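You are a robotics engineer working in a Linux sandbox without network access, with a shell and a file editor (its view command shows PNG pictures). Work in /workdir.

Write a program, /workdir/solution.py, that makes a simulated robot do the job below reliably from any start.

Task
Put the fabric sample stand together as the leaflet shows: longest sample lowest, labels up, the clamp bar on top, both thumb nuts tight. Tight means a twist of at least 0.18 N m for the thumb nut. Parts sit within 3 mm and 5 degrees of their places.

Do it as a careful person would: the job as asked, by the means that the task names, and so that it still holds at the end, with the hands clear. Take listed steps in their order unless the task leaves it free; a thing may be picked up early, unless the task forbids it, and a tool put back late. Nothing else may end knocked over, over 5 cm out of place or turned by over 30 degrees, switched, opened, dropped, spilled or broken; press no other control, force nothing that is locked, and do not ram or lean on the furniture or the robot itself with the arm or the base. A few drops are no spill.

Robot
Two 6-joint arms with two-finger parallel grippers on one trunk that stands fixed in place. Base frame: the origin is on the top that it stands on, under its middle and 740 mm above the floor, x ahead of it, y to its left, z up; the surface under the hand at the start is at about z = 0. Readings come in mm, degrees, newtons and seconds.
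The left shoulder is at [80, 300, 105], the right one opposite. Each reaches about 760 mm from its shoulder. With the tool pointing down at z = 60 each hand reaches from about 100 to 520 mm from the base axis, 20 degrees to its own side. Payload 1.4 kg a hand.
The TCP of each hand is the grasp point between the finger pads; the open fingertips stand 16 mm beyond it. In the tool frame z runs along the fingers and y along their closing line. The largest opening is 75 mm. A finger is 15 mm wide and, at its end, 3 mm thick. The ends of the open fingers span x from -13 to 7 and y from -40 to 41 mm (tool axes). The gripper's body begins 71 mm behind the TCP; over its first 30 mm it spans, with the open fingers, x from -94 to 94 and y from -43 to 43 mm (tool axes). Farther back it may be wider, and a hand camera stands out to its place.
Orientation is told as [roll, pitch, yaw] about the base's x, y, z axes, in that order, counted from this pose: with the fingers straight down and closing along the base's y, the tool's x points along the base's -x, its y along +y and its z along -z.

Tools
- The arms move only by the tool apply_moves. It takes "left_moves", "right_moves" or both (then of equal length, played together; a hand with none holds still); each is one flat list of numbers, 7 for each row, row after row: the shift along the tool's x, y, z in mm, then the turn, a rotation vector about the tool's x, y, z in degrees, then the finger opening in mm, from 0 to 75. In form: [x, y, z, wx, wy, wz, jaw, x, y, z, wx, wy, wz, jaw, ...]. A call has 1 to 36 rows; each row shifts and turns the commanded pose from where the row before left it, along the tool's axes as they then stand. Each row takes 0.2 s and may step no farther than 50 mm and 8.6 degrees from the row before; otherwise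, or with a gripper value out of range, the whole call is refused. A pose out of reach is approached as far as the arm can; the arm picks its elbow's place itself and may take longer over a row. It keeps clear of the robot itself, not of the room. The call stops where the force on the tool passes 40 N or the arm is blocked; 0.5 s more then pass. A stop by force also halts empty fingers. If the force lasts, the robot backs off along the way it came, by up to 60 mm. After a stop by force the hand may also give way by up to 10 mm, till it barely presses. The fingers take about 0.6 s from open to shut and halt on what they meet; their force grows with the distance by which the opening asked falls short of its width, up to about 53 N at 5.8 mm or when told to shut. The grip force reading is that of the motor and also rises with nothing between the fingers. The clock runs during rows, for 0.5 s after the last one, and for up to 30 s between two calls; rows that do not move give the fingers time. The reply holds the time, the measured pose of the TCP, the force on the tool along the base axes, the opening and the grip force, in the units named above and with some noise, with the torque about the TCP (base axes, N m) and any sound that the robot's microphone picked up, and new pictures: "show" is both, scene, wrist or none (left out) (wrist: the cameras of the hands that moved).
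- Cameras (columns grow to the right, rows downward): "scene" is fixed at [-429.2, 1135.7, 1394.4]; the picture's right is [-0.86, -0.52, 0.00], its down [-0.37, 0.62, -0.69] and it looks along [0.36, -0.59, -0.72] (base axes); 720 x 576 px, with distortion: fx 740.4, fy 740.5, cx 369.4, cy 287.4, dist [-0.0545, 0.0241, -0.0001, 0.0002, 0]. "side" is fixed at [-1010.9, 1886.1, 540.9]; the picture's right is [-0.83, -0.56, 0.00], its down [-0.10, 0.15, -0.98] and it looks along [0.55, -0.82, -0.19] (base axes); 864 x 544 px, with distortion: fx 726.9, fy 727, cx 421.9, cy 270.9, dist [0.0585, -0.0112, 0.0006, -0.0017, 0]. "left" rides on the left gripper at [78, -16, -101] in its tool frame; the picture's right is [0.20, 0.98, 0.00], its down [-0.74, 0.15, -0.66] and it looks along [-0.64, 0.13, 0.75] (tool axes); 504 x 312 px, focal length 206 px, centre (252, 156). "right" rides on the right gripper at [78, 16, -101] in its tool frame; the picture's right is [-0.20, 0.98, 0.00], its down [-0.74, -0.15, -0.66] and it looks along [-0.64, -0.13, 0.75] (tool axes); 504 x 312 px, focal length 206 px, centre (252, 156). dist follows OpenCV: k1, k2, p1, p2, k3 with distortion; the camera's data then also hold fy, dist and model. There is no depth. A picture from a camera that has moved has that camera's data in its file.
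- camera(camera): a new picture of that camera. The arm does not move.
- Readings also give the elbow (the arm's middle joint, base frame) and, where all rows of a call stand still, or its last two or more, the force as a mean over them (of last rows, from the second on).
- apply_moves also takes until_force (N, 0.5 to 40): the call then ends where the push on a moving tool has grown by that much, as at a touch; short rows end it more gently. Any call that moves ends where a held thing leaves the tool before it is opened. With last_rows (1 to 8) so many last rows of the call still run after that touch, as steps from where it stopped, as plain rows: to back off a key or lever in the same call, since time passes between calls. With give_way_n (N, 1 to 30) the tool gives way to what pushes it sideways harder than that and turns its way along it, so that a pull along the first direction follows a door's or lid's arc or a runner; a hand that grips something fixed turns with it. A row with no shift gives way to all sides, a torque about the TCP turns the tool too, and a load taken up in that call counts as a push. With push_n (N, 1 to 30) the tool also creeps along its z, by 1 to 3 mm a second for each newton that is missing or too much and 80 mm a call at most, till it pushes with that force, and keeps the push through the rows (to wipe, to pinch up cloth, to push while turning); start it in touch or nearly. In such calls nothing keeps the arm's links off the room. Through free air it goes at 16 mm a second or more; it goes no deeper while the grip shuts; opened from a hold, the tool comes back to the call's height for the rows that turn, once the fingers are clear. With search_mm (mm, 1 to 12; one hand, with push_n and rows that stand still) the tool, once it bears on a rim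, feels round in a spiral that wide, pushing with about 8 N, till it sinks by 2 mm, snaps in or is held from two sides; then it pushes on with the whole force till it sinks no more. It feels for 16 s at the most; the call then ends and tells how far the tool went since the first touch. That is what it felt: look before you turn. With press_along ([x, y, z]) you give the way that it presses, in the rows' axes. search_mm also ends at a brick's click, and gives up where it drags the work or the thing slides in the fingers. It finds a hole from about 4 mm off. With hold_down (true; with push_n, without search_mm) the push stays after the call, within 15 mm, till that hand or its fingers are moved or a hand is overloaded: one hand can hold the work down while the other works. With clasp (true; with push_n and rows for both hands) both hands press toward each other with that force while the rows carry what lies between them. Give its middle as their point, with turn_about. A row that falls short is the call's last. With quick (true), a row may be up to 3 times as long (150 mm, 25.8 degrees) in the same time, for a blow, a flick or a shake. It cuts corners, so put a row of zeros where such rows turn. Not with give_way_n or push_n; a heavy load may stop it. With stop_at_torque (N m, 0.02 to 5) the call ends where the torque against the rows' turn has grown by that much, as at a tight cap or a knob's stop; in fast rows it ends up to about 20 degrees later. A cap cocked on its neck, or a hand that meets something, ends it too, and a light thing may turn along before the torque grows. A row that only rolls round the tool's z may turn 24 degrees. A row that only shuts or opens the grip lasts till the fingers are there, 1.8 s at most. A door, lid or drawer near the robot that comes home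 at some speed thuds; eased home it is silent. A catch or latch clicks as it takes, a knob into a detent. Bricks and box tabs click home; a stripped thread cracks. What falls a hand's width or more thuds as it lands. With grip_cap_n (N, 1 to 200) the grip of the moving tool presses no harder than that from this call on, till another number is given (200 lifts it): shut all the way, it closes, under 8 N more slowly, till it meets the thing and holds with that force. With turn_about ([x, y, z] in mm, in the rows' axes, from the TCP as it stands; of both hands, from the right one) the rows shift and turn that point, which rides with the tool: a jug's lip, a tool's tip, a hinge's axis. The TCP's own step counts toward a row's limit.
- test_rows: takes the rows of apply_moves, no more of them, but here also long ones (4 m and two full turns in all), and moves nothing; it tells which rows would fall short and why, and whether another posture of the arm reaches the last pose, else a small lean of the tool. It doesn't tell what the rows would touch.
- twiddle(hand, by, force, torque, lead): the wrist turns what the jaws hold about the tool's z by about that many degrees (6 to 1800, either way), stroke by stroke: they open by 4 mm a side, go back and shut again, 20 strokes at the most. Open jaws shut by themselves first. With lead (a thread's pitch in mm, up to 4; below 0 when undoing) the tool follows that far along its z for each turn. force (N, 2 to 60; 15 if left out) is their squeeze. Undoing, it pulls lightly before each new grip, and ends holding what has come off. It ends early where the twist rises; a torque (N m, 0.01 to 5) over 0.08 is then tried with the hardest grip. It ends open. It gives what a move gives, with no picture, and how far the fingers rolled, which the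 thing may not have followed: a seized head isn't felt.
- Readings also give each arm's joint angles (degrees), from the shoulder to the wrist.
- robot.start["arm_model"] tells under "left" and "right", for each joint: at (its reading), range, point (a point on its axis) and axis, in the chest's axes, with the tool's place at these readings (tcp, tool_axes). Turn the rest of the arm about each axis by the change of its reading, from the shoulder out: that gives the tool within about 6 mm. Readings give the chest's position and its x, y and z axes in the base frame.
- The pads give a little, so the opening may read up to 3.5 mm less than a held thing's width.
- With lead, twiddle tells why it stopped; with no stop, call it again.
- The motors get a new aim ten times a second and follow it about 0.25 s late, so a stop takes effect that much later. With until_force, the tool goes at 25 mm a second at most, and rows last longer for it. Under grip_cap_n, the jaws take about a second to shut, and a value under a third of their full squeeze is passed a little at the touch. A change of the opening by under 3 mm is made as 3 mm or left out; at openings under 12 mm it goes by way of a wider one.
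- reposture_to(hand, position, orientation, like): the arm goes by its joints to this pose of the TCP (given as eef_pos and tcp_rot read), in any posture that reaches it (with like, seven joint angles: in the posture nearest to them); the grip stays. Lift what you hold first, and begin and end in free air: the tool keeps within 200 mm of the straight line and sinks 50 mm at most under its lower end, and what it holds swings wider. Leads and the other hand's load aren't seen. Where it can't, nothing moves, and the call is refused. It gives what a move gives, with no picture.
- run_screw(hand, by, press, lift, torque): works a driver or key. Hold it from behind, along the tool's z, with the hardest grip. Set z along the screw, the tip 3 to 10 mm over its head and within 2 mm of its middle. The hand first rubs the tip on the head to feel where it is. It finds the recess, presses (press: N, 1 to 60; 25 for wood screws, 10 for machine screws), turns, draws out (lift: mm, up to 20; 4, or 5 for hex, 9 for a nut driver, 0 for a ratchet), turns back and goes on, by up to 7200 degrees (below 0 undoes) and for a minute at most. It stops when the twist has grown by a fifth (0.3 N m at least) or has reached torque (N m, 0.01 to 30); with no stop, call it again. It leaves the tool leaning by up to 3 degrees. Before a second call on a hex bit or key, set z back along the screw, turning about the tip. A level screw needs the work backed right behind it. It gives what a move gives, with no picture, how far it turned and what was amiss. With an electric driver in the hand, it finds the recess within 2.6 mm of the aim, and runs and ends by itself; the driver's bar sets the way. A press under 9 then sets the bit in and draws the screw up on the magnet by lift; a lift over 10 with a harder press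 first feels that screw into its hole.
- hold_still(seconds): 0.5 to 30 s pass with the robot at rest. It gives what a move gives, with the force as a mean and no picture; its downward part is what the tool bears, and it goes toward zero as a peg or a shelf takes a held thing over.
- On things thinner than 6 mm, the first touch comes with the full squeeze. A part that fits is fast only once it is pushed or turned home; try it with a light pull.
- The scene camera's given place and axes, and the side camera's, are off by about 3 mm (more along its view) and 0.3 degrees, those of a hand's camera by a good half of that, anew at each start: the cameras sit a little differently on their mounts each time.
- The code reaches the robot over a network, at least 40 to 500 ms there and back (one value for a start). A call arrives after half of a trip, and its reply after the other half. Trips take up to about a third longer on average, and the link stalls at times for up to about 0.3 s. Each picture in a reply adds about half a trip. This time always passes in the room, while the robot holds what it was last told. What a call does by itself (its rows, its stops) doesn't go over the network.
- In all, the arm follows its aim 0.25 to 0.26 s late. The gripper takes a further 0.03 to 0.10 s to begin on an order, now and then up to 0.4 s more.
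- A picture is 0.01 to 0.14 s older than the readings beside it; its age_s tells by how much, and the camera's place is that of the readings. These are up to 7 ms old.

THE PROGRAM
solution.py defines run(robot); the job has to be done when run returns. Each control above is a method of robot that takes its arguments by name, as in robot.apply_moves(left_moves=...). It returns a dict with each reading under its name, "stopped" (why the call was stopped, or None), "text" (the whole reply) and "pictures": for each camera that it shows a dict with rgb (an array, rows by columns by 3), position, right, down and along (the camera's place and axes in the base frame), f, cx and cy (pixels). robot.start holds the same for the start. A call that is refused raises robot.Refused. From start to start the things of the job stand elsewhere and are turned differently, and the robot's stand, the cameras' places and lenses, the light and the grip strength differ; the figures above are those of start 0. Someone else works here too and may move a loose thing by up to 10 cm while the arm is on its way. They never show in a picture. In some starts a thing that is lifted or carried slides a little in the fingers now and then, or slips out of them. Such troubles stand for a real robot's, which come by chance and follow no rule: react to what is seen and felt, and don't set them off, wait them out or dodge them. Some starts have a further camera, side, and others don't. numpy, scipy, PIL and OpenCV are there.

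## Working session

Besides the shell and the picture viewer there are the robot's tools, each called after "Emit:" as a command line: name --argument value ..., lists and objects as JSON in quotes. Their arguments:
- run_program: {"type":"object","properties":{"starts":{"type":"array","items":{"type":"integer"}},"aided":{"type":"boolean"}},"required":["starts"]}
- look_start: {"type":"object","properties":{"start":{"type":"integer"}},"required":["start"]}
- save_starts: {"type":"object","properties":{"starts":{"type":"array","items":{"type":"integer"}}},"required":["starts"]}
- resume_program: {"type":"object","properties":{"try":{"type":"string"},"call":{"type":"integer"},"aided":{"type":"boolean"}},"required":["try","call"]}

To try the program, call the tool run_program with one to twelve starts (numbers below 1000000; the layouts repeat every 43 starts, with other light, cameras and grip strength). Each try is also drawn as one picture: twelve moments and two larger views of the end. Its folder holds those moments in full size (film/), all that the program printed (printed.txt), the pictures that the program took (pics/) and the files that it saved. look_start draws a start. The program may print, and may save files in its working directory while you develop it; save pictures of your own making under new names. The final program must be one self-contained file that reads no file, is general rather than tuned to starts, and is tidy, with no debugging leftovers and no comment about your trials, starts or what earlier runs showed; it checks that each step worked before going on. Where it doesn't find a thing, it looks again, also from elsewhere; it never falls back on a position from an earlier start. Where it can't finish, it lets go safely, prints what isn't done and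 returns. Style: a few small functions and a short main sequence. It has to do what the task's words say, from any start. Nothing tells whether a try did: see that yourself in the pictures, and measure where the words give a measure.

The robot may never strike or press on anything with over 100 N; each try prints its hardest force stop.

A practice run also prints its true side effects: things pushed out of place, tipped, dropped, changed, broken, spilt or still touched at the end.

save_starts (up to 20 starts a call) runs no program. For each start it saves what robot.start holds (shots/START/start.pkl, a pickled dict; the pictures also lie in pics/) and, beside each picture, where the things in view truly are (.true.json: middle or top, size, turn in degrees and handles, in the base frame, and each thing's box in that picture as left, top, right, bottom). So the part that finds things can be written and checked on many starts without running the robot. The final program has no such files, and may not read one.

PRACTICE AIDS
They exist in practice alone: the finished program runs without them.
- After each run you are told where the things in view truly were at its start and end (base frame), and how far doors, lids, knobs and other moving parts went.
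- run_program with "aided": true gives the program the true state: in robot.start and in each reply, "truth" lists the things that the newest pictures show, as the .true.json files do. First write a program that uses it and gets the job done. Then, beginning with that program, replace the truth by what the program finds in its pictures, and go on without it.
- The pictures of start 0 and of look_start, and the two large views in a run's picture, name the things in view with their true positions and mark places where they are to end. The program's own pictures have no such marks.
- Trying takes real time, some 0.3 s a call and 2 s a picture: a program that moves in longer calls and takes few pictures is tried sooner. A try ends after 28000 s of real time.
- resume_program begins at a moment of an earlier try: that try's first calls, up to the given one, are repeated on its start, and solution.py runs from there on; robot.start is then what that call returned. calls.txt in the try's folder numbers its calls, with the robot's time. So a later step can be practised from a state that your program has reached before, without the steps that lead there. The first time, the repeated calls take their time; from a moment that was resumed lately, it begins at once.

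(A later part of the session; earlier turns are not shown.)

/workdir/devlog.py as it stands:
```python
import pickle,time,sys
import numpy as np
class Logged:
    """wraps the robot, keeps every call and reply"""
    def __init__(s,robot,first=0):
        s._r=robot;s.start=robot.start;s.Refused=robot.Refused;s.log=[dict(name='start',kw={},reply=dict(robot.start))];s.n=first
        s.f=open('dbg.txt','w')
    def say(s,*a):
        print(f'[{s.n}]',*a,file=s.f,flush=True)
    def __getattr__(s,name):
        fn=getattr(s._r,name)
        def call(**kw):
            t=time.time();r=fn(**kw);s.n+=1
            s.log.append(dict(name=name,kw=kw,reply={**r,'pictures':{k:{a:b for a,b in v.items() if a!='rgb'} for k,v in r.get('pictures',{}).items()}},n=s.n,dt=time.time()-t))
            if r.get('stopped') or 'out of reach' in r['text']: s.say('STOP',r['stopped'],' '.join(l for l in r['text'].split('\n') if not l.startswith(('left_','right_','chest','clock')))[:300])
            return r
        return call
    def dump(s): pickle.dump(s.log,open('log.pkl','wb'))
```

Emit:
run_program --starts '[559,561,563,565,567,569,571,574,577,581,588,594]' --aided true

```text
start 559: the program ran to its end; ended at 40 s after 16 calls; force stops 0; side effects: none; picture: runs/040_start559/film.png
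truly, at the start (base frame, mm): fabric sample middle [326.0, -241.0, 4.0], turned -90.0 degrees; fabric sample middle [351.0, 142.0, 4.0], turned -87.0 degrees; fabric sample middle [382.0, 447.0, 4.0], turned 46.0 degrees; fabric sample middle [361.0, -112.0, 4.0], turned -113.0 degrees; fabric sample middle [425.0, 258.0, 4.0], turned -91.0 degrees; fabric sample middle [448.0, -393.0, 4.0], turned -140.0 degrees; fabric sample middle [239.0, -382.0, 4.0], turned 53.0 degrees; clamp bar middle [121.0, -56.0, 5.0], turned 132.0 degrees; thumb nut middle [84.0, 121.0, 9.0], turned -24.0 degrees; thumb nut middle [500.0, -70.0, 9.0], turned -24.0 degrees; sample stand foot middle [365.0, 20.0, 49.0], turned -90.0 degrees; sample stand leaflet middle [662.0, 22.0, 133.0], turned -90.0 degrees
truly, at the end (base frame, mm): fabric sample middle [326.0, -241.0, 4.0], turned -90.0 degrees; fabric sample middle [351.0, 142.0, 4.0], turned -87.0 degrees; fabric sample middle [382.0, 447.0, 4.0], turned 46.0 degrees; fabric sample middle [361.0, -112.0, 4.0], turned -113.0 degrees; fabric sample middle [425.0, 258.0, 4.0], turned -91.0 degrees; fabric sample middle [448.0, -393.0, 4.0], turned -140.0 degrees; fabric sample middle [239.0, -382.0, 4.0], turned 53.0 degrees; clamp bar middle [121.0, -56.0, 5.0], turned 132.0 degrees; thumb nut middle [84.0, 121.0, 9.0], turned -24.0 degrees; thumb nut middle [500.0, -70.0, 9.0], turned -24.0 degrees; sample stand foot middle [365.0, 20.0, 49.0], turned -90.0 degrees
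^^^^^^^^^^^^^^^^^^^^^^^^^^^^^^^^^^^^^^^^^^^^^^^^^^^^^^^^^^^^^^^^^^^^^^^^^^^^^^^^^^^^^^^^^^^^^^^^^^^^^^^^^^^^^^^
      arms={s:{**{k:v for k,v in vars(a).items() if k not in('robot','world','part','reply')},'part':a.part and w.parts.index(a.part)} for s,a in j.arms.items()}),open(f'ck{R.n:04d}.pkl','wb'))
      ^^^^^^^^^^^^^^^^^^^^^^^^^^^^^^^^^^^^^^^^^^^^^^^^^^^^^^^^^^^^^^^^^^^^^^^^^^^^^^^^^^^^^^^^^^^^^^^^^^^^^^^^^^^^^^^^^^^^^^^^^^^^^^^^^^^^^^^^^^^^^^^^^^^^^^^^^^^^^^^^^^^^^^^^^^^^^^^^^^^^^^^^^^^
_pickle.PicklingError: Can't pickle <class '<run_path>.View'>: import of module '<run_path>' failed

start 561: the program ran to its end; ended at 38 s after 16 calls; force stops 0; side effects: none; picture: runs/040_start561/film.png
truly, at the start (base frame, mm): fabric sample middle [395.0, -393.0, 4.0], turned 170.0 degrees; fabric sample middle [278.0, 117.0, 4.0], turned -94.0 degrees; fabric sample middle [262.0, 373.0, 4.0], turned 62.0 degrees; fabric sample middle [386.0, -183.0, 4.0], turned 92.0 degrees; fabric sample middle [437.0, 216.0, 4.0], turned -86.0 degrees; fabric sample middle [521.0, -422.0, 4.0], turned 17.0 degrees; fabric sample middle [219.0, -351.0, 4.0], turned -12.0 degrees; clamp bar middle [212.0, -185.0, 5.0], turned -21.0 degrees; thumb nut middle [421.0, 308.0, 9.0], turned -23.0 degrees; thumb nut middle [536.0, 94.0, 9.0], turned 48.0 degrees; sample stand foot middle [365.0, -30.0, 49.0], turned -90.0 degrees; sample stand leaflet middle [678.0, -54.0, 133.0], turned -91.0 degrees
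truly, at the end (base frame, mm): fabric sample middle [395.0, -393.0, 4.0], turned 170.0 degrees; fabric sample middle [278.0, 117.0, 4.0], turned -94.0 degrees; fabric sample middle [262.0, 373.0, 4.0], turned 62.0 degrees; fabric sample middle [386.0, -183.0, 4.0], turned 92.0 degrees; fabric sample middle [437.0, 216.0, 4.0], turned -86.0 degrees; fabric sample middle [521.0, -422.0, 4.0], turned 17.0 degrees; fabric sample middle [219.0, -351.0, 4.0], turned -12.0 degrees; clamp bar middle [212.0, -185.0, 5.0], turned -21.0 degrees; thumb nut middle [421.0, 308.0, 9.0], turned -23.0 degrees; thumb nut middle [536.0, 94.0, 9.0], turned 48.0 degrees; sample stand foot middle [365.0, -30.0, 49.0], turned -90.0 degrees
^^^^^^^^^^^^^^^^^^^^^^^^^^^^^^^^^^^^^^^^^^^^^^^^^^^^^^^^^^^^^^^^^^^^^^^^^^^^^^^^^^^^^^^^^^^^^^^^^^^^^^^^^^^^^^^
      arms={s:{**{k:v for k,v in vars(a).items() if k not in('robot','world','part','reply')},'part':a.part and w.parts.index(a.part)} for s,a in j.arms.items()}),open(f'ck{R.n:04d}.pkl','wb'))
      ^^^^^^^^^^^^^^^^^^^^^^^^^^^^^^^^^^^^^^^^^^^^^^^^^^^^^^^^^^^^^^^^^^^^^^^^^^^^^^^^^^^^^^^^^^^^^^^^^^^^^^^^^^^^^^^^^^^^^^^^^^^^^^^^^^^^^^^^^^^^^^^^^^^^^^^^^^^^^^^^^^^^^^^^^^^^^^^^^^^^^^^^^^^
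_pickle.PicklingError: Can't pickle <class '<run_path>.View'>: import of module '<run_path>' failed

start 563: the program ran to its end; ended at 44 s after 16 calls; force stops 0; side effects: none; picture: runs/040_start563/film.png
truly, at the start (base frame, mm): fabric sample middle [292.0, -218.0, 4.0], turned -89.0 degrees; fabric sample middle [136.0, 149.0, 4.0], turned 79.0 degrees; fabric sample middle [258.0, 335.0, 4.0], turned -90.0 degrees; fabric sample middle [388.0, -83.0, 4.0], turned -97.0 degrees; fabric sample middle [329.0, 253.0, 4.0], turned -95.0 degrees; fabric sample middle [325.0, -292.0, 4.0], turned -95.0 degrees; fabric sample middle [331.0, -396.0, 4.0], turned 93.0 degrees; clamp bar middle [95.0, -54.0, 5.0], turned -1.0 degrees; thumb nut middle [330.0, 145.0, 9.0], turned -65.0 degrees; thumb nut middle [384.0, 406.0, 9.0], turned 31.0 degrees; sample stand foot middle [315.0, 20.0, 49.0], turned -90.0 degrees; sample stand leaflet middle [605.0, 20.0, 133.0], turned -91.0 degrees
truly, at the end (base frame, mm): fabric sample middle [292.0, -218.0, 4.0], turned -89.0 degrees; fabric sample middle [136.0, 149.0, 4.0], turned 79.0 degrees; fabric sample middle [258.0, 335.0, 4.0], turned -90.0 degrees; fabric sample middle [388.0, -83.0, 4.0], turned -97.0 degrees; fabric sample middle [329.0, 253.0, 4.0], turned -95.0 degrees; fabric sample middle [325.0, -292.0, 4.0], turned -95.0 degrees; fabric sample middle [331.0, -396.0, 4.0], turned 93.0 degrees; clamp bar middle [95.0, -54.0, 5.0], turned -1.0 degrees; thumb nut middle [330.0, 145.0, 9.0], turned -65.0 degrees; thumb nut middle [384.0, 406.0, 9.0], turned 31.0 degrees; sample stand foot middle [315.0, 20.0, 49.0], turned -90.0 degrees; sample stand leaflet middle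 [605.0, 20.0, 133.0], turned -91.0 degrees
^^^^^^^^^^^^^^^^^^^^^^^^^^^^^^^^^^^^^^^^^^^^^^^^^^^^^^^^^^^^^^^^^^^^^^^^^^^^^^^^^^^^^^^^^^^^^^^^^^^^^^^^^^^^^^^
      arms={s:{**{k:v for k,v in vars(a).items() if k not in('robot','world','part','reply')},'part':a.part and w.parts.index(a.part)} for s,a in j.arms.items()}),open(f'ck{R.n:04d}.pkl','wb'))
      ^^^^^^^^^^^^^^^^^^^^^^^^^^^^^^^^^^^^^^^^^^^^^^^^^^^^^^^^^^^^^^^^^^^^^^^^^^^^^^^^^^^^^^^^^^^^^^^^^^^^^^^^^^^^^^^^^^^^^^^^^^^^^^^^^^^^^^^^^^^^^^^^^^^^^^^^^^^^^^^^^^^^^^^^^^^^^^^^^^^^^^^^^^^
_pickle.PicklingError: Can't pickle <class '<run_path>.View'>: import of module '<run_path>' failed

start 565: the program ran to its end; ended at 42 s after 16 calls; force stops 0; side effects: none; picture: runs/040_start565/film.png
truly, at the start (base frame, mm): fabric sample middle [361.0, -299.0, 4.0], turned -89.0 degrees; fabric sample middle [383.0, 54.0, 4.0], turned -88.0 degrees; fabric sample middle [513.0, 312.0, 4.0], turned 63.0 degrees; fabric sample middle [393.0, -211.0, 4.0], turned -80.0 degrees; fabric sample middle [351.0, 159.0, 4.0], turned -64.0 degrees; fabric sample middle [274.0, -522.0, 4.0], turned -38.0 degrees; fabric sample middle [268.0, -390.0, 4.0], turned -72.0 degrees; clamp bar middle [198.0, -199.0, 5.0], turned -133.0 degrees; thumb nut middle [185.0, 24.0, 9.0], turned 148.0 degrees; thumb nut middle [190.0, -95.0, 9.0], turned 14.0 degrees; sample stand foot middle [365.0, -80.0, 49.0], turned -90.0 degrees; sample stand leaflet middle [656.0, 4.0, 133.0], turned -87.0 degrees; model trunk middle [475.0, 720.0, 16.0], turned -90.0 degrees
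truly, at the end (base frame, mm): fabric sample middle [361.0, -299.0, 4.0], turned -89.0 degrees; fabric sample middle [383.0, 54.0, 4.0], turned -88.0 degrees; fabric sample middle [513.0, 312.0, 4.0], turned 63.0 degrees; fabric sample middle [393.0, -211.0, 4.0], turned -80.0 degrees; fabric sample middle [351.0, 159.0, 4.0], turned -64.0 degrees; fabric sample middle [274.0, -522.0, 4.0], turned -38.0 degrees; fabric sample middle [268.0, -390.0, 4.0], turned -72.0 degrees; clamp bar middle [198.0, -199.0, 5.0], turned -133.0 degrees; thumb nut middle [185.0, 24.0, 9.0], turned 148.0 degrees; thumb nut middle [190.0, -95.0, 9.0], turned 14.0 degrees; sample stand foot middle [365.0, -80.0, 49.0], turned -90.0 degrees
^^^^^^^^^^^^^^^^^^^^^^^^^^^^^^^^^^^^^^^^^^^^^^^^^^^^^^^^^^^^^^^^^^^^^^^^^^^^^^^^^^^^^^^^^^^^^^^^^^^^^^^^^^^^^^^
      arms={s:{**{k:v for k,v in vars(a).items() if k not in('robot','world','part','reply')},'part':a.part and w.parts.index(a.part)} for s,a in j.arms.items()}),open(f'ck{R.n:04d}.pkl','wb'))
      ^^^^^^^^^^^^^^^^^^^^^^^^^^^^^^^^^^^^^^^^^^^^^^^^^^^^^^^^^^^^^^^^^^^^^^^^^^^^^^^^^^^^^^^^^^^^^^^^^^^^^^^^^^^^^^^^^^^^^^^^^^^^^^^^^^^^^^^^^^^^^^^^^^^^^^^^^^^^^^^^^^^^^^^^^^^^^^^^^^^^^^^^^^^
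_pickle.PicklingError: Can't pickle <class '<run_path>.View'>: import of module '<run_path>' failed

start 567: the program ran to its end; ended at 45 s after 16 calls; force stops 0; side effects: none; picture: runs/040_start567/film.png
truly, at the start (base frame, mm): fabric sample middle [399.0, -424.0, 4.0], turned 116.0 degrees; fabric sample middle [344.0, 152.0, 4.0], turned 78.0 degrees; fabric sample middle [204.0, 367.0, 4.0], turned 16.0 degrees; fabric sample middle [418.0, -86.0, 4.0], turned -88.0 degrees; fabric sample middle [430.0, 248.0, 4.0], turned -85.0 degrees; fabric sample middle [465.0, -267.0, 4.0], turned 53.0 degrees; fabric sample middle [227.0, -398.0, 4.0], turned -172.0 degrees; clamp bar middle [275.0, -204.0, 5.0], turned 38.0 degrees; thumb nut middle [173.0, 100.0, 9.0], turned -120.0 degrees; thumb nut middle [495.0, 178.0, 9.0], turned -96.0 degrees; sample stand foot middle [365.0, 20.0, 49.0], turned -90.0 degrees; sample stand leaflet middle [667.0, 52.0, 133.0], turned -86.0 degrees
truly, at the end (base frame, mm): fabric sample middle [399.0, -424.0, 4.0], turned 116.0 degrees; fabric sample middle [344.0, 152.0, 4.0], turned 78.0 degrees; fabric sample middle [204.0, 367.0, 4.0], turned 16.0 degrees; fabric sample middle [418.0, -86.0, 4.0], turned -88.0 degrees; fabric sample middle [430.0, 248.0, 4.0], turned -85.0 degrees; fabric sample middle [465.0, -267.0, 4.0], turned 53.0 degrees; fabric sample middle [227.0, -398.0, 4.0], turned -172.0 degrees; clamp bar middle [275.0, -204.0, 5.0], turned 38.0 degrees; thumb nut middle [173.0, 100.0, 9.0], turned -120.0 degrees; thumb nut middle [495.0, 178.0, 9.0], turned -96.0 degrees; sample stand foot middle [365.0, 20.0, 49.0], turned -90.0 degrees
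^^^^^^^^^^^^^^^^^^^^^^^^^^^^^^^^^^^^^^^^^^^^^^^^^^^^^^^^^^^^^^^^^^^^^^^^^^^^^^^^^^^^^^^^^^^^^^^^^^^^^^^^^^^^^^^
      arms={s:{**{k:v for k,v in vars(a).items() if k not in('robot','world','part','reply')},'part':a.part and w.parts.index(a.part)} for s,a in j.arms.items()}),open(f'ck{R.n:04d}.pkl','wb'))
      ^^^^^^^^^^^^^^^^^^^^^^^^^^^^^^^^^^^^^^^^^^^^^^^^^^^^^^^^^^^^^^^^^^^^^^^^^^^^^^^^^^^^^^^^^^^^^^^^^^^^^^^^^^^^^^^^^^^^^^^^^^^^^^^^^^^^^^^^^^^^^^^^^^^^^^^^^^^^^^^^^^^^^^^^^^^^^^^^^^^^^^^^^^^
_pickle.PicklingError: Can't pickle <class '<run_path>.View'>: import of module '<run_path>' failed

start 569: the program ran to its end; ended at 45 s after 16 calls; force stops 0; side effects: none; picture: runs/040_start569/film.png
truly, at the start (base frame, mm): fabric sample middle [340.0, -314.0, 4.0], turned -88.0 degrees; fabric sample middle [269.0, 79.0, 4.0], turned 90.0 degrees; fabric sample middle [322.0, 241.0, 4.0], turned -90.0 degrees; fabric sample middle [451.0, -210.0, 4.0], turned -101.0 degrees; fabric sample middle [421.0, 150.0, 4.0], turned -91.0 degrees; fabric sample middle [464.0, -417.0, 4.0], turned -105.0 degrees; fabric sample middle [171.0, -424.0, 4.0], turned 39.0 degrees; clamp bar middle [229.0, -207.0, 5.0], turned 145.0 degrees; thumb nut middle [300.0, 177.0, 9.0], turned 134.0 degrees; thumb nut middle [295.0, 307.0, 9.0], turned -93.0 degrees; sample stand foot middle [365.0, -80.0, 49.0], turned -90.0 degrees; sample stand leaflet middle [682.0, -27.0, 133.0], turned -90.0 degrees; model tree middle [340.0, 720.0, 32.0], turned -90.0 degrees; model trunk middle [475.0, 720.0, 16.0], turned -90.0 degrees
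truly, at the end (base frame, mm): fabric sample middle [340.0, -314.0, 4.0], turned -88.0 degrees; fabric sample middle [269.0, 79.0, 4.0], turned 90.0 degrees; fabric sample middle [322.0, 241.0, 4.0], turned -90.0 degrees; fabric sample middle [451.0, -210.0, 4.0], turned -101.0 degrees; fabric sample middle [421.0, 150.0, 4.0], turned -91.0 degrees; fabric sample middle [464.0, -417.0, 4.0], turned -105.0 degrees; fabric sample middle [171.0, -424.0, 4.0], turned 39.0 degrees; clamp bar middle [229.0, -207.0, 5.0], turned 145.0 degrees; thumb nut middle [300.0, 177.0, 9.0], turned 134.0 degrees; thumb nut middle [295.0, 307.0, 9.0], turned -93.0 degrees; sample stand foot middle [365.0, -80.0, 49.0], turned -90.0 degrees; model tree middle [340.0, 720.0, 32.0], turned -90.0 degrees; model armchair middle [255.0, 720.0, 26.0], turned -90.0 degrees
^^^^^^^^^^^^^^^^^^^^^^^^^^^^^^^^^^^^^^^^^^^^^^^^^^^^^^^^^^^^^^^^^^^^^^^^^^^^^^^^^^^^^^^^^^^^^^^^^^^^^^^^^^^^^^^
      arms={s:{**{k:v for k,v in vars(a).items() if k not in('robot','world','part','reply')},'part':a.part and w.parts.index(a.part)} for s,a in j.arms.items()}),open(f'ck{R.n:04d}.pkl','wb'))
      ^^^^^^^^^^^^^^^^^^^^^^^^^^^^^^^^^^^^^^^^^^^^^^^^^^^^^^^^^^^^^^^^^^^^^^^^^^^^^^^^^^^^^^^^^^^^^^^^^^^^^^^^^^^^^^^^^^^^^^^^^^^^^^^^^^^^^^^^^^^^^^^^^^^^^^^^^^^^^^^^^^^^^^^^^^^^^^^^^^^^^^^^^^^
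_pickle.PicklingError: Can't pickle <class '<run_path>.View'>: import of module '<run_path>' failed

start 571: the program ran to its end; ended at 37 s after 16 calls; force stops 0; side effects: none; picture: runs/040_start571/film.png
truly, at the start (base frame, mm): fabric sample middle [362.0, -117.0, 4.0], turned -85.0 degrees; fabric sample middle [419.0, 265.0, 4.0], turned -89.0 degrees; fabric sample middle [249.0, 468.0, 4.0], turned -111.0 degrees; fabric sample middle [434.0, -22.0, 4.0], turned -92.0 degrees; fabric sample middle [468.0, 442.0, 4.0], turned 103.0 degrees; fabric sample middle [620.0, -164.0, 4.0], turned -127.0 degrees; fabric sample middle [232.0, -251.0, 4.0], turned 51.0 degrees; clamp bar middle [284.0, -15.0, 5.0], turned 180.0 degrees; thumb nut middle [318.0, 344.0, 9.0], turned 101.0 degrees; thumb nut middle [400.0, 210.0, 9.0], turned 178.0 degrees; sample stand foot middle [365.0, 120.0, 49.0], turned -90.0 degrees; sample stand leaflet middle [670.0, 128.0, 133.0], turned -90.0 degrees
truly, at the end (base frame, mm): fabric sample middle [362.0, -117.0, 4.0], turned -85.0 degrees; fabric sample middle [419.0, 265.0, 4.0], turned -89.0 degrees; fabric sample middle [249.0, 468.0, 4.0], turned -111.0 degrees; fabric sample middle [434.0, -22.0, 4.0], turned -92.0 degrees; fabric sample middle [468.0, 442.0, 4.0], turned 103.0 degrees; fabric sample middle [620.0, -164.0, 4.0], turned -127.0 degrees; fabric sample middle [232.0, -251.0, 4.0], turned 51.0 degrees; clamp bar middle [284.0, -15.0, 5.0], turned 180.0 degrees; thumb nut middle [318.0, 344.0, 9.0], turned 101.0 degrees; thumb nut middle [400.0, 210.0, 9.0], turned 178.0 degrees; sample stand foot middle [365.0, 120.0, 49.0], turned -90.0 degrees; sample stand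 leaflet middle [670.0, 128.0, 133.0], turned -90.0 degrees
^^^^^^^^^^^^^^^^^^^^^^^^^^^^^^^^^^^^^^^^^^^^^^^^^^^^^^^^^^^^^^^^^^^^^^^^^^^^^^^^^^^^^^^^^^^^^^^^^^^^^^^^^^^^^^^
      arms={s:{**{k:v for k,v in vars(a).items() if k not in('robot','world','part','reply')},'part':a.part and w.parts.index(a.part)} for s,a in j.arms.items()}),open(f'ck{R.n:04d}.pkl','wb'))
      ^^^^^^^^^^^^^^^^^^^^^^^^^^^^^^^^^^^^^^^^^^^^^^^^^^^^^^^^^^^^^^^^^^^^^^^^^^^^^^^^^^^^^^^^^^^^^^^^^^^^^^^^^^^^^^^^^^^^^^^^^^^^^^^^^^^^^^^^^^^^^^^^^^^^^^^^^^^^^^^^^^^^^^^^^^^^^^^^^^^^^^^^^^^
_pickle.PicklingError: Can't pickle <class '<run_path>.View'>: import of module '<run_path>' failed

start 574: the program ran to its end; ended at 47 s after 16 calls; force stops 0; side effects: none; picture: runs/040_start574/film.png
truly, at the start (base frame, mm): fabric sample middle [376.0, -164.0, 4.0], turned -88.0 degrees; fabric sample middle [313.0, 192.0, 4.0], turned -100.0 degrees; fabric sample middle [455.0, 440.0, 4.0], turned -75.0 degrees; fabric sample middle [469.0, -60.0, 4.0], turned -97.0 degrees; fabric sample middle [467.0, 325.0, 4.0], turned -82.0 degrees; fabric sample middle [447.0, -254.0, 4.0], turned -96.0 degrees; fabric sample middle [428.0, -373.0, 4.0], turned -68.0 degrees; clamp bar middle [247.0, -278.0, 5.0], turned -120.0 degrees; thumb nut middle [237.0, 284.0, 9.0], turned 124.0 degrees; thumb nut middle [531.0, 208.0, 9.0], turned -164.0 degrees; sample stand foot middle [365.0, 70.0, 49.0], turned -90.0 degrees; sample stand leaflet middle [684.0, 102.0, 133.0], turned -92.0 degrees
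truly, at the end (base frame, mm): fabric sample middle [376.0, -164.0, 4.0], turned -88.0 degrees; fabric sample middle [313.0, 192.0, 4.0], turned -100.0 degrees; fabric sample middle [455.0, 440.0, 4.0], turned -75.0 degrees; fabric sample middle [469.0, -60.0, 4.0], turned -97.0 degrees; fabric sample middle [467.0, 325.0, 4.0], turned -82.0 degrees; fabric sample middle [447.0, -254.0, 4.0], turned -96.0 degrees; fabric sample middle [428.0, -373.0, 4.0], turned -68.0 degrees; clamp bar middle [247.0, -278.0, 5.0], turned -120.0 degrees; thumb nut middle [237.0, 284.0, 9.0], turned 124.0 degrees; thumb nut middle [531.0, 208.0, 9.0], turned -164.0 degrees; sample stand foot middle [365.0, 70.0, 49.0], turned -90.0 degrees; sample stand leaflet middle [684.0, 102.0, 133.0], turned -92.0 degrees
^^^^^^^^^^^^^^^^^^^^^^^^^^^^^^^^^^^^^^^^^^^^^^^^^^^^^^^^^^^^^^^^^^^^^^^^^^^^^^^^^^^^^^^^^^^^^^^^^^^^^^^^^^^^^^^
      arms={s:{**{k:v for k,v in vars(a).items() if k not in('robot','world','part','reply')},'part':a.part and w.parts.index(a.part)} for s,a in j.arms.items()}),open(f'ck{R.n:04d}.pkl','wb'))
      ^^^^^^^^^^^^^^^^^^^^^^^^^^^^^^^^^^^^^^^^^^^^^^^^^^^^^^^^^^^^^^^^^^^^^^^^^^^^^^^^^^^^^^^^^^^^^^^^^^^^^^^^^^^^^^^^^^^^^^^^^^^^^^^^^^^^^^^^^^^^^^^^^^^^^^^^^^^^^^^^^^^^^^^^^^^^^^^^^^^^^^^^^^^
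_pickle.PicklingError: Can't pickle <class '<run_path>.View'>: import of module '<run_path>' failed

start 577: the program ran to its end; ended at 43 s after 16 calls; force stops 0; side effects: none; picture: runs/040_start577/film.png
truly, at the start (base frame, mm): fabric sample middle [577.0, -300.0, 4.0], turned -43.0 degrees; fabric sample middle [335.0, 10.0, 4.0], turned -34.0 degrees; fabric sample middle [191.0, 181.0, 4.0], turned 107.0 degrees; fabric sample middle [528.0, -171.0, 4.0], turned -51.0 degrees; fabric sample middle [264.0, 79.0, 4.0], turned -40.0 degrees; fabric sample middle [771.0, -252.0, 4.0], turned 117.0 degrees; fabric sample middle [349.0, -549.0, 4.0], turned -20.0 degrees; clamp bar middle [254.0, -346.0, 5.0], turned -159.0 degrees; thumb nut middle [148.0, -143.0, 9.0], turned 100.0 degrees; thumb nut middle [175.0, -42.0, 9.0], turned -142.0 degrees; sample stand foot middle [385.0, -152.0, 49.0], turned -45.0 degrees; sample stand leaflet middle [561.0, 125.0, 133.0], turned -44.0 degrees
truly, at the end (base frame, mm): fabric sample middle [577.0, -300.0, 4.0], turned -43.0 degrees; fabric sample middle [335.0, 10.0, 4.0], turned -34.0 degrees; fabric sample middle [191.0, 181.0, 4.0], turned 107.0 degrees; fabric sample middle [528.0, -171.0, 4.0], turned -51.0 degrees; fabric sample middle [264.0, 79.0, 4.0], turned -40.0 degrees; fabric sample middle [771.0, -252.0, 4.0], turned 117.0 degrees; fabric sample middle [349.0, -549.0, 4.0], turned -20.0 degrees; clamp bar middle [254.0, -346.0, 5.0], turned -159.0 degrees; thumb nut middle [148.0, -143.0, 9.0], turned 100.0 degrees; thumb nut middle [175.0, -42.0, 9.0], turned -142.0 degrees; sample stand foot middle [385.0, -152.0, 49.0], turned -45.0 degrees; sample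 stand leaflet middle [561.0, 125.0, 133.0], turned -44.0 degrees
^^^^^^^^^^^^^^^^^^^^^^^^^^^^^^^^^^^^^^^^^^^^^^^^^^^^^^^^^^^^^^^^^^^^^^^^^^^^^^^^^^^^^^^^^^^^^^^^^^^^^^^^^^^^^^^
      arms={s:{**{k:v for k,v in vars(a).items() if k not in('robot','world','part','reply')},'part':a.part and w.parts.index(a.part)} for s,a in j.arms.items()}),open(f'ck{R.n:04d}.pkl','wb'))
      ^^^^^^^^^^^^^^^^^^^^^^^^^^^^^^^^^^^^^^^^^^^^^^^^^^^^^^^^^^^^^^^^^^^^^^^^^^^^^^^^^^^^^^^^^^^^^^^^^^^^^^^^^^^^^^^^^^^^^^^^^^^^^^^^^^^^^^^^^^^^^^^^^^^^^^^^^^^^^^^^^^^^^^^^^^^^^^^^^^^^^^^^^^^
_pickle.PicklingError: Can't pickle <class '<run_path>.View'>: import of module '<run_path>' failed

start 581: the program ran to its end; ended at 43 s after 16 calls; force stops 0; side effects: none; picture: runs/040_start581/film.png
truly, at the start (base frame, mm): fabric sample middle [315.0, -418.0, 4.0], turned -78.0 degrees; fabric sample middle [326.0, -56.0, 4.0], turned 83.0 degrees; fabric sample middle [167.0, 62.0, 4.0], turned 109.0 degrees; fabric sample middle [414.0, -301.0, 4.0], turned 79.0 degrees; fabric sample middle [422.0, 85.0, 4.0], turned -82.0 degrees; fabric sample middle [521.0, -565.0, 4.0], turned 138.0 degrees; fabric sample middle [246.0, -608.0, 4.0], turned -119.0 degrees; clamp bar middle [238.0, -312.0, 5.0], turned -81.0 degrees; thumb nut middle [148.0, -74.0, 9.0], turned -166.0 degrees; thumb nut middle [490.0, -93.0, 9.0], turned -127.0 degrees; sample stand foot middle [365.0, -180.0, 49.0], turned -90.0 degrees; sample stand leaflet middle [670.0, -216.0, 133.0], turned -95.0 degrees; model tree middle [340.0, 620.0, 32.0], turned -90.0 degrees; model trunk middle [475.0, 620.0, 16.0], turned -90.0 degrees; model armchair middle [255.0, 620.0, 26.0], turned -90.0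 degrees; model side table middle [340.0, 705.0, 23.0], turned -90.0 degrees
truly, at the end (base frame, mm): fabric sample middle [315.0, -418.0, 4.0], turned -78.0 degrees; fabric sample middle [326.0, -56.0, 4.0], turned 83.0 degrees; fabric sample middle [167.0, 62.0, 4.0], turned 109.0 degrees; fabric sample middle [414.0, -301.0, 4.0], turned 79.0 degrees; fabric sample middle [422.0, 85.0, 4.0], turned -82.0 degrees; fabric sample middle [521.0, -565.0, 4.0], turned 138.0 degrees; fabric sample middle [246.0, -608.0, 4.0], turned -119.0 degrees; clamp bar middle [238.0, -312.0, 5.0], turned -81.0 degrees; thumb nut middle [148.0, -74.0, 9.0], turned -166.0 degrees; thumb nut middle [490.0, -93.0, 9.0], turned -127.0 degrees; sample stand foot middle [365.0, -180.0, 49.0], turned -90.0 degrees; model armchair middle [255.0, 620.0, 26.0], turned -90.0 degrees; model tree middle [340.0, 620.0, 32.0], turned -90.0 degrees; model trunk middle [475.0, 620.0, 16.0], turned -90.0 degrees; model side table middle [340.0, 705.0, 23.0], turned -90.0 degrees; sample stand leaflet middle [670.0, -216.0, 133.0], turned -95.0 degrees
^^^^^^^^^^^^^^^^^^^^^^^^^^^^^^^^^^^^^^^^^^^^^^^^^^^^^^^^^^^^^^^^^^^^^^^^^^^^^^^^^^^^^^^^^^^^^^^^^^^^^^^^^^^^^^^
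      arms={s:{**{k:v for k,v in vars(a).items() if k not in('robot','world','part','reply')},'part':a.part and w.parts.index(a.part)} for s,a in j.arms.items()}),open(f'ck{R.n:04d}.pkl','wb'))
      ^^^^^^^^^^^^^^^^^^^^^^^^^^^^^^^^^^^^^^^^^^^^^^^^^^^^^^^^^^^^^^^^^^^^^^^^^^^^^^^^^^^^^^^^^^^^^^^^^^^^^^^^^^^^^^^^^^^^^^^^^^^^^^^^^^^^^^^^^^^^^^^^^^^^^^^^^^^^^^^^^^^^^^^^^^^^^^^^^^^^^^^^^^^
_pickle.PicklingError: Can't pickle <class '<run_path>.View'>: import of module '<run_path>' failed

start 588: the program ran to its end; ended at 39 s after 16 calls; force stops 0; side effects: none; picture: runs/040_start588/film.png
truly, at the start (base frame, mm): fabric sample middle [269.0, -49.0, 4.0], turned 88.0 degrees; fabric sample middle [293.0, 278.0, 4.0], turned -98.0 degrees; fabric sample middle [154.0, 599.0, 4.0], turned 91.0 degrees; fabric sample middle [339.0, 51.0, 4.0], turned -107.0 degrees; fabric sample middle [224.0, 436.0, 4.0], turned -68.0 degrees; fabric sample middle [481.0, -151.0, 4.0], turned -39.0 degrees; fabric sample middle [328.0, -176.0, 4.0], turned 166.0 degrees; clamp bar middle [68.0, -114.0, 5.0], turned 34.0 degrees; thumb nut middle [482.0, 295.0, 9.0], turned -102.0 degrees; thumb nut middle [430.0, 444.0, 9.0], turned -101.0 degrees; sample stand foot middle [315.0, 170.0, 49.0], turned -90.0 degrees; sample stand leaflet middle [626.0, 185.0, 133.0], turned -89.0 degrees
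truly, at the end (base frame, mm): fabric sample middle [269.0, -49.0, 4.0], turned 88.0 degrees; fabric sample middle [293.0, 278.0, 4.0], turned -98.0 degrees; fabric sample middle [154.0, 599.0, 4.0], turned 91.0 degrees; fabric sample middle [339.0, 51.0, 4.0], turned -107.0 degrees; fabric sample middle [224.0, 436.0, 4.0], turned -68.0 degrees; fabric sample middle [481.0, -151.0, 4.0], turned -39.0 degrees; fabric sample middle [328.0, -176.0, 4.0], turned 166.0 degrees; clamp bar middle [68.0, -114.0, 5.0], turned 34.0 degrees; thumb nut middle [482.0, 295.0, 9.0], turned -102.0 degrees; thumb nut middle [430.0, 444.0, 9.0], turned -101.0 degrees; sample stand foot middle [315.0, 170.0, 49.0], turned -90.0 degrees; sample stand leaflet middle [626.0, 185.0, 133.0], turned -89.0 degrees
^^^^^^^^^^^^^^^^^^^^^^^^^^^^^^^^^^^^^^^^^^^^^^^^^^^^^^^^^^^^^^^^^^^^^^^^^^^^^^^^^^^^^^^^^^^^^^^^^^^^^^^^^^^^^^^
      arms={s:{**{k:v for k,v in vars(a).items() if k not in('robot','world','part','reply')},'part':a.part and w.parts.index(a.part)} for s,a in j.arms.items()}),open(f'ck{R.n:04d}.pkl','wb'))
      ^^^^^^^^^^^^^^^^^^^^^^^^^^^^^^^^^^^^^^^^^^^^^^^^^^^^^^^^^^^^^^^^^^^^^^^^^^^^^^^^^^^^^^^^^^^^^^^^^^^^^^^^^^^^^^^^^^^^^^^^^^^^^^^^^^^^^^^^^^^^^^^^^^^^^^^^^^^^^^^^^^^^^^^^^^^^^^^^^^^^^^^^^^^
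_pickle.PicklingError: Can't pickle <class '<run_path>.View'>: import of module '<run_path>' failed

start 594: the program ran to its end; ended at 39 s after 16 calls; force stops 0; side effects: none; picture: runs/040_start594/film.png
truly, at the start (base frame, mm): fabric sample middle [296.0, -136.0, 4.0], turned -98.0 degrees; fabric sample middle [324.0, 260.0, 4.0], turned -74.0 degrees; fabric sample middle [330.0, 562.0, 4.0], turned -45.0 degrees; fabric sample middle [396.0, -20.0, 4.0], turned -87.0 degrees; fabric sample middle [280.0, 395.0, 4.0], turned -97.0 degrees; fabric sample middle [576.0, -252.0, 4.0], turned -43.0 degrees; fabric sample middle [299.0, -304.0, 4.0], turned -157.0 degrees; clamp bar middle [198.0, -15.0, 5.0], turned -49.0 degrees; thumb nut middle [127.0, 112.0, 9.0], turned -142.0 degrees; thumb nut middle [476.0, 308.0, 9.0], turned 5.0 degrees; sample stand foot middle [315.0, 120.0, 49.0], turned -90.0 degrees; sample stand leaflet middle [607.0, 124.0, 133.0], turned -91.0 degrees
truly, at the end (base frame, mm): fabric sample middle [296.0, -136.0, 4.0], turned -98.0 degrees; fabric sample middle [324.0, 260.0, 4.0], turned -74.0 degrees; fabric sample middle [330.0, 562.0, 4.0], turned -45.0 degrees; fabric sample middle [396.0, -20.0, 4.0], turned -87.0 degrees; fabric sample middle [280.0, 395.0, 4.0], turned -97.0 degrees; fabric sample middle [576.0, -252.0, 4.0], turned -43.0 degrees; fabric sample middle [299.0, -304.0, 4.0], turned -157.0 degrees; clamp bar middle [198.0, -15.0, 5.0], turned -49.0 degrees; thumb nut middle [476.0, 308.0, 9.0], turned 5.0 degrees; sample stand foot middle [315.0, 120.0, 49.0], turned -90.0 degrees; sample stand leaflet middle [607.0, 124.0, 133.0], turned -91.0 degrees
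^^^^^^^^^^^^^^^^^^^^^^^^^^^^^^^^^^^^^^^^^^^^^^^^^^^^^^^^^^^^^^^^^^^^^^^^^^^^^^^^^^^^^^^^^^^^^^^^^^^^^^^^^^^^^^^
      arms={s:{**{k:v for k,v in vars(a).items() if k not in('robot','world','part','reply')},'part':a.part and w.parts.index(a.part)} for s,a in j.arms.items()}),open(f'ck{R.n:04d}.pkl','wb'))
      ^^^^^^^^^^^^^^^^^^^^^^^^^^^^^^^^^^^^^^^^^^^^^^^^^^^^^^^^^^^^^^^^^^^^^^^^^^^^^^^^^^^^^^^^^^^^^^^^^^^^^^^^^^^^^^^^^^^^^^^^^^^^^^^^^^^^^^^^^^^^^^^^^^^^^^^^^^^^^^^^^^^^^^^^^^^^^^^^^^^^^^^^^^^
_pickle.PicklingError: Can't pickle <class '<run_path>.View'>: import of module '<run_path>' failed
```

```bash
cd /workdir && ls && wc -l src/* && cat x/dev.py && cat x/exp_lean.py && cat build.py
```

```text
__pycache__
build.py
ck
dev.py
devlog.py
kin.py
lib.py
pics
runs
shots
solution.py
solution_clean_1710.txt
solution_clean_1900.txt
src
src_bak_1005
src_bak_1130
src_bak_1300
src_bak_1445
src_bak_1600
src_bak_1710
src_bak_1900
start0
t
v
vis.py
x
  141 src/a_geom.py
   82 src/b_parts.py
  232 src/c_view.py
  210 src/d_map.py
  441 src/e_plan.py
  166 src/f_arm.py
  249 src/g_find.py
  281 src/h_skills.py
  168 src/i_job.py
 1970 total
# development hooks: logging around the skills
import sys;sys.path.insert(0,'/workdir')
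import lib,pickle,time,traceback
from devlog import Logged
np.set_printoptions(precision=1,suppress=True,linewidth=200)
R=None;T0=time.time();JOB=[]
def true_of(part):
    for e in R.log[::-1][:3]:
        if 'truth' in e['reply']:
            return [(t['centre'],t['yaw'],t['tilt']) for t in e['reply']['truth'] if t['size'][1]==part.size[0] or part.kind=='nut' and 'nut' in t['name']]
    return ''
def hook(name,after=None,before=None,owner=None):
    f=getattr(owner,name) if owner else globals()[name]
    def g(*a,**k):
        if before: before(*a,**k)
        r=f(*a,**k)
        if after: after(r,*a,**k)
        return r
    setattr(owner,name,g) if owner else globals().__setitem__(name,g)
def xyz(F): return np.r_[F[:3,3],heading(F[:3,0])]
LAST={}
def seen(r,w,v):
    it=[(p,w.frame(p)) for p in w.on('table','stand')]+([LAST.pop('held')] if 'held' in LAST else [])
    cv2.imwrite(f'd{R.n:04d}.jpg',lib.draw(v,it,1 if v.name=='scene' else 2,True)[...,::-1])
    t=twist_between(LAST['cam'],v.camera)
    R.say('  obs',v.name,f'dcam {norm(t[:3]):.1f} {norm(t[3:]):.1f}',' '.join(p.name[:4]+('' if p in r else '?') for p in w.parts if p in r or p in w.in_view(v)),'| lost',' '.join(p.name[:4] for p in w.on('lost')))
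hook('observe',seen,lambda w,v:(LAST.update(cam=v.camera),lib.dump_view(w,v,f'o{R.n:04d}.pkl')))
_fit=fit_frame
def fit_frame(*a,**k):
    LAST['fit']=r=_fit(*a,**k);return r
def held(r,v,p,h,sp):
    F=LAST['fit'];LAST['held']=(p,F)
    R.say('  held' if r is not None else '  HELD-BAD','d',(np.kron(np.eye(2),fingertips(v.tool)[:3,:3].T)@twist_between(h,F)),np.round(support(v,p,F,[]),2),'holes',len(match_holes(v,p,F,[])),'tip',apply(inv(F)@v.tool,[[0,0,16]])[0],'load',xyz(F),true_of(p))
    if r is None: cv2.imwrite(f'd{R.n:04d}.jpg',lib.draw(v,[LAST.pop('held')],2,True)[...,::-1])
hook('held_frame',held,lambda v,p,h,sp:lib.dump_view(JOB[0].world,v,f'h{R.n:04d}.pkl',part=JOB[0].world.parts.index(p),expected=h))
hook('place',None,lambda w,p,F,where='table',spread=15.:spread==60 and p.where!='lost' and R.say('  REPLACE',p.name,twist_between(w.frame(p),F)),owner=World)
hook('plan_for',lambda r,w,p:R.say(f'PLAN t={time.time()-T0:.0f}',p.name,xyz(w.frame(p)),r and (r.action,r.side,round(float(r.cost),1),xyz(r.grasp@inv(TIP)),round(np.degrees(np.arccos(-r.grasp[2,2]))),xyz(r.target))))
hook('tap',lambda r,a,top,aim:R.say('  tap',np.array(aim),r,'hov z',round(LAST['hz'],1),'rot',twist_between(top,a.load)[3:],'F',a.sensed('ft_force')))
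hook('thread',lambda r,a,top,*k:R.say(' threaded',a.side,a.part.name,r if r is None else (r-top)[:3,3],'q',a.joints,'load',xyz(a.load),true_of(a.part)))
hook('approach',lambda r,a,p,g:R.say(' over',twist_between(r,a.tool),xyz(a.world.frame(p)),true_of(p)))
hook('grip',lambda r,a,j,**k:j or R.say('  grip',a.sensed('width'),a.sensed('finger_force'),'tip',apply(a.tool,[[0,0,16]])[0],'F',a.sensed('ft_force'),'M',a.sensed('moment')),lambda a,j,**k:j and R.say('  open M',a.sensed('moment'),a.sensed('ft_force'),a.sensed('width')),owner=Arm)
hook('let_go',None,lambda a,F,*k:R.say(' let go',xyz(a.load),xyz(F),true_of(a.part)))
hook('find_leaflet',lambda r,w,v:R.say('LEAFLET',r is not None and xyz(r),'foot',xyz(w.bench)))
hook('dip',None,lambda a,d:LAST.update(hz=d-11),owner=Arm)
hook('__init__',lambda r,j,rb:JOB.append(j),owner=Job)
LIMIT=2700
def keep(j,*a):
    if time.time()-T0>LIMIT or R.troubles>14: raise RuntimeError('dev limit')
    w=j.world;pickle.dump(dict(n=R.n,world={k:v for k,v in vars(w).items() if k not in('parts','foot')},parts=[vars(p) for p in w.parts],arm=j.arm and j.arm.side,
      arms={s:{**{k:v for k,v in vars(a).items() if k not in('robot','world','part','reply')},'part':a.part and w.parts.index(a.part)} for s,a in j.arms.items()}),open(f'ck{R.n:04d}.pkl','wb'))
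hook('attempt',None,keep,owner=Job)
_init=Trouble.__init__
def _t(s,*a): _init(s,*a);R.troubles+=1;R.say('TROUBLE',*a)
Trouble.__init__=_t
def restore(j,f):
    d=pickle.load(open(f,'rb'));w=j.world;vars(w).update(d['world'])
    for p,v in zip(w.parts,d['parts']): vars(p).update({k:x for k,x in v.items() if k not in('size','colour')})
    for s,v in d['arms'].items(): vars(j.arms[s]).update(v);j.arms[s].part=v['part'] and w.parts[v['part']]
    j.arm=d['arm'] and j.arms[d['arm']];R.n=d['n']
main=run
def run(robot):
    global R
    R=Logged(robot);R.troubles=0
    try: main(R)
    except Exception: R.say(traceback.format_exc());print(traceback.format_exc()[-600:])
    finally:
        R.say(f'END t={time.time()-T0:.0f} clock',R.log[-1]['reply'].get('clock'),[(s,JOB[0].world.state[JOB[0].world.slots[s]][:6]) for s in BASES]);R.dump()
hook('attitude',lambda r,v,m:R.say('  ATTITUDE',len(v),r and (r[0],(r[1]*10).round()),true_of(JOB[0].world.parts[-1])))
def _route(r,w,side,start,goal,car):
    if r is None: return R.say('  ROUTE none',start,goal)
    J=np.concatenate([np.linspace(a,b,int(norm((b-a)*(LEVERS+2*ROLL))/10)+2) for a,b in zip([start,*r],r)])
    g=clearance(arm_balls(side,J,car),obstacles(w,side,postures=w.postures)+[table()])
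    if g.min()<min(g[0],g[-1],14)-2 or g.min()<-3: R.say('  ROUTE tight',len(r),round(g.min()),'ends',g[[0,-1]])
hook('route',_route)
def _lean(F,w,views,p):
    T=true_of(p);m=None if F is None else p.middle(F)
    R.say('  LEANING',p.name[:5],p.where,'map',p.middle(w.frame(p)),round(np.degrees(np.arccos(min(1,w.frame(p)[2,2])))),'fit',m,F is not None and (round(wrap(heading(F[:3,0])-90)),round(np.degrees(np.arccos(F[2,2])))),T)
    pickle.dump(dict(world=lib.dump_world(w),part=w.parts.index(p),truth=T,views=[dict(name=v.name,camera=v.camera,free=cv2.imencode('.png',np.uint16(np.clip(v.free,0,1e4)))[1],picture={**v.picture,'rgb':cv2.imencode('.png',v.picture['rgb'])[1]}) for v in views]),open(f'l{R.n:04d}.pkl','wb'))
hook('leaning',_lean)
hook('turn',lambda r,a,p,*k:R.say(' turned',p.name[:5],true_of(p)))
import os
RNG=np.random.default_rng(int(os.getcwd().split('start')[-1]))
BUDGET={};FLIP={};LIMIT=2900
_thread=thread
def thread(arm,top,doubt,taps):
    part=arm.part
    if BUDGET.setdefault(part.name,int(RNG.random()<0.6)):
        BUDGET[part.name]-=1
        off=[RNG.uniform(-8,8),RNG.choice([-1,1])*RNG.uniform(4,26),RNG.uniform(4,22)]
        arm.line(top@planar(*off[:2],RNG.uniform(-4,4),off[2])@inv(arm.hold),rest=2)
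        R.say('DROP',part.name,xyz(arm.load),np.array(off))
        arm.jaw=70.;arm.play([arm.aim],rest=4)
        R.say('   fell',true_of(part));R.troubles-=1
        arm.reply=dict(arm.reply);arm.reply[arm.side+'_width']=0.
        raise Trouble('dropped '+part.name[:5])
    return _thread(arm,top,doubt,taps)
_assemble=Job.assemble
def assemble(j,part):
    if part.kind=='nut': raise RuntimeError('flats done')
    R.troubles=0
    if part.kind=='sample' and part.where=='table' and RNG.random()<0.2:
        part.axis,part.fallen=-UP,True;BUDGET[part.name]=0;R.say('FORCED FLIP',part.name)
    _assemble(j,part)
    R.say('DONE',part.name,true_of(part))
Job.assemble=assemble
import sys,glob
# build.py [extra files...]: joins src/[a-z]_*.py (+ extras) into solution.py
fs=sorted(glob.glob('/workdir/src/[a-y]_*.py'))+sys.argv[1:]
txt='\n\n'.join(open(f).read().rstrip('\n')+'\n' for f in fs)
open('/workdir/solution.py','w').write(txt)
```

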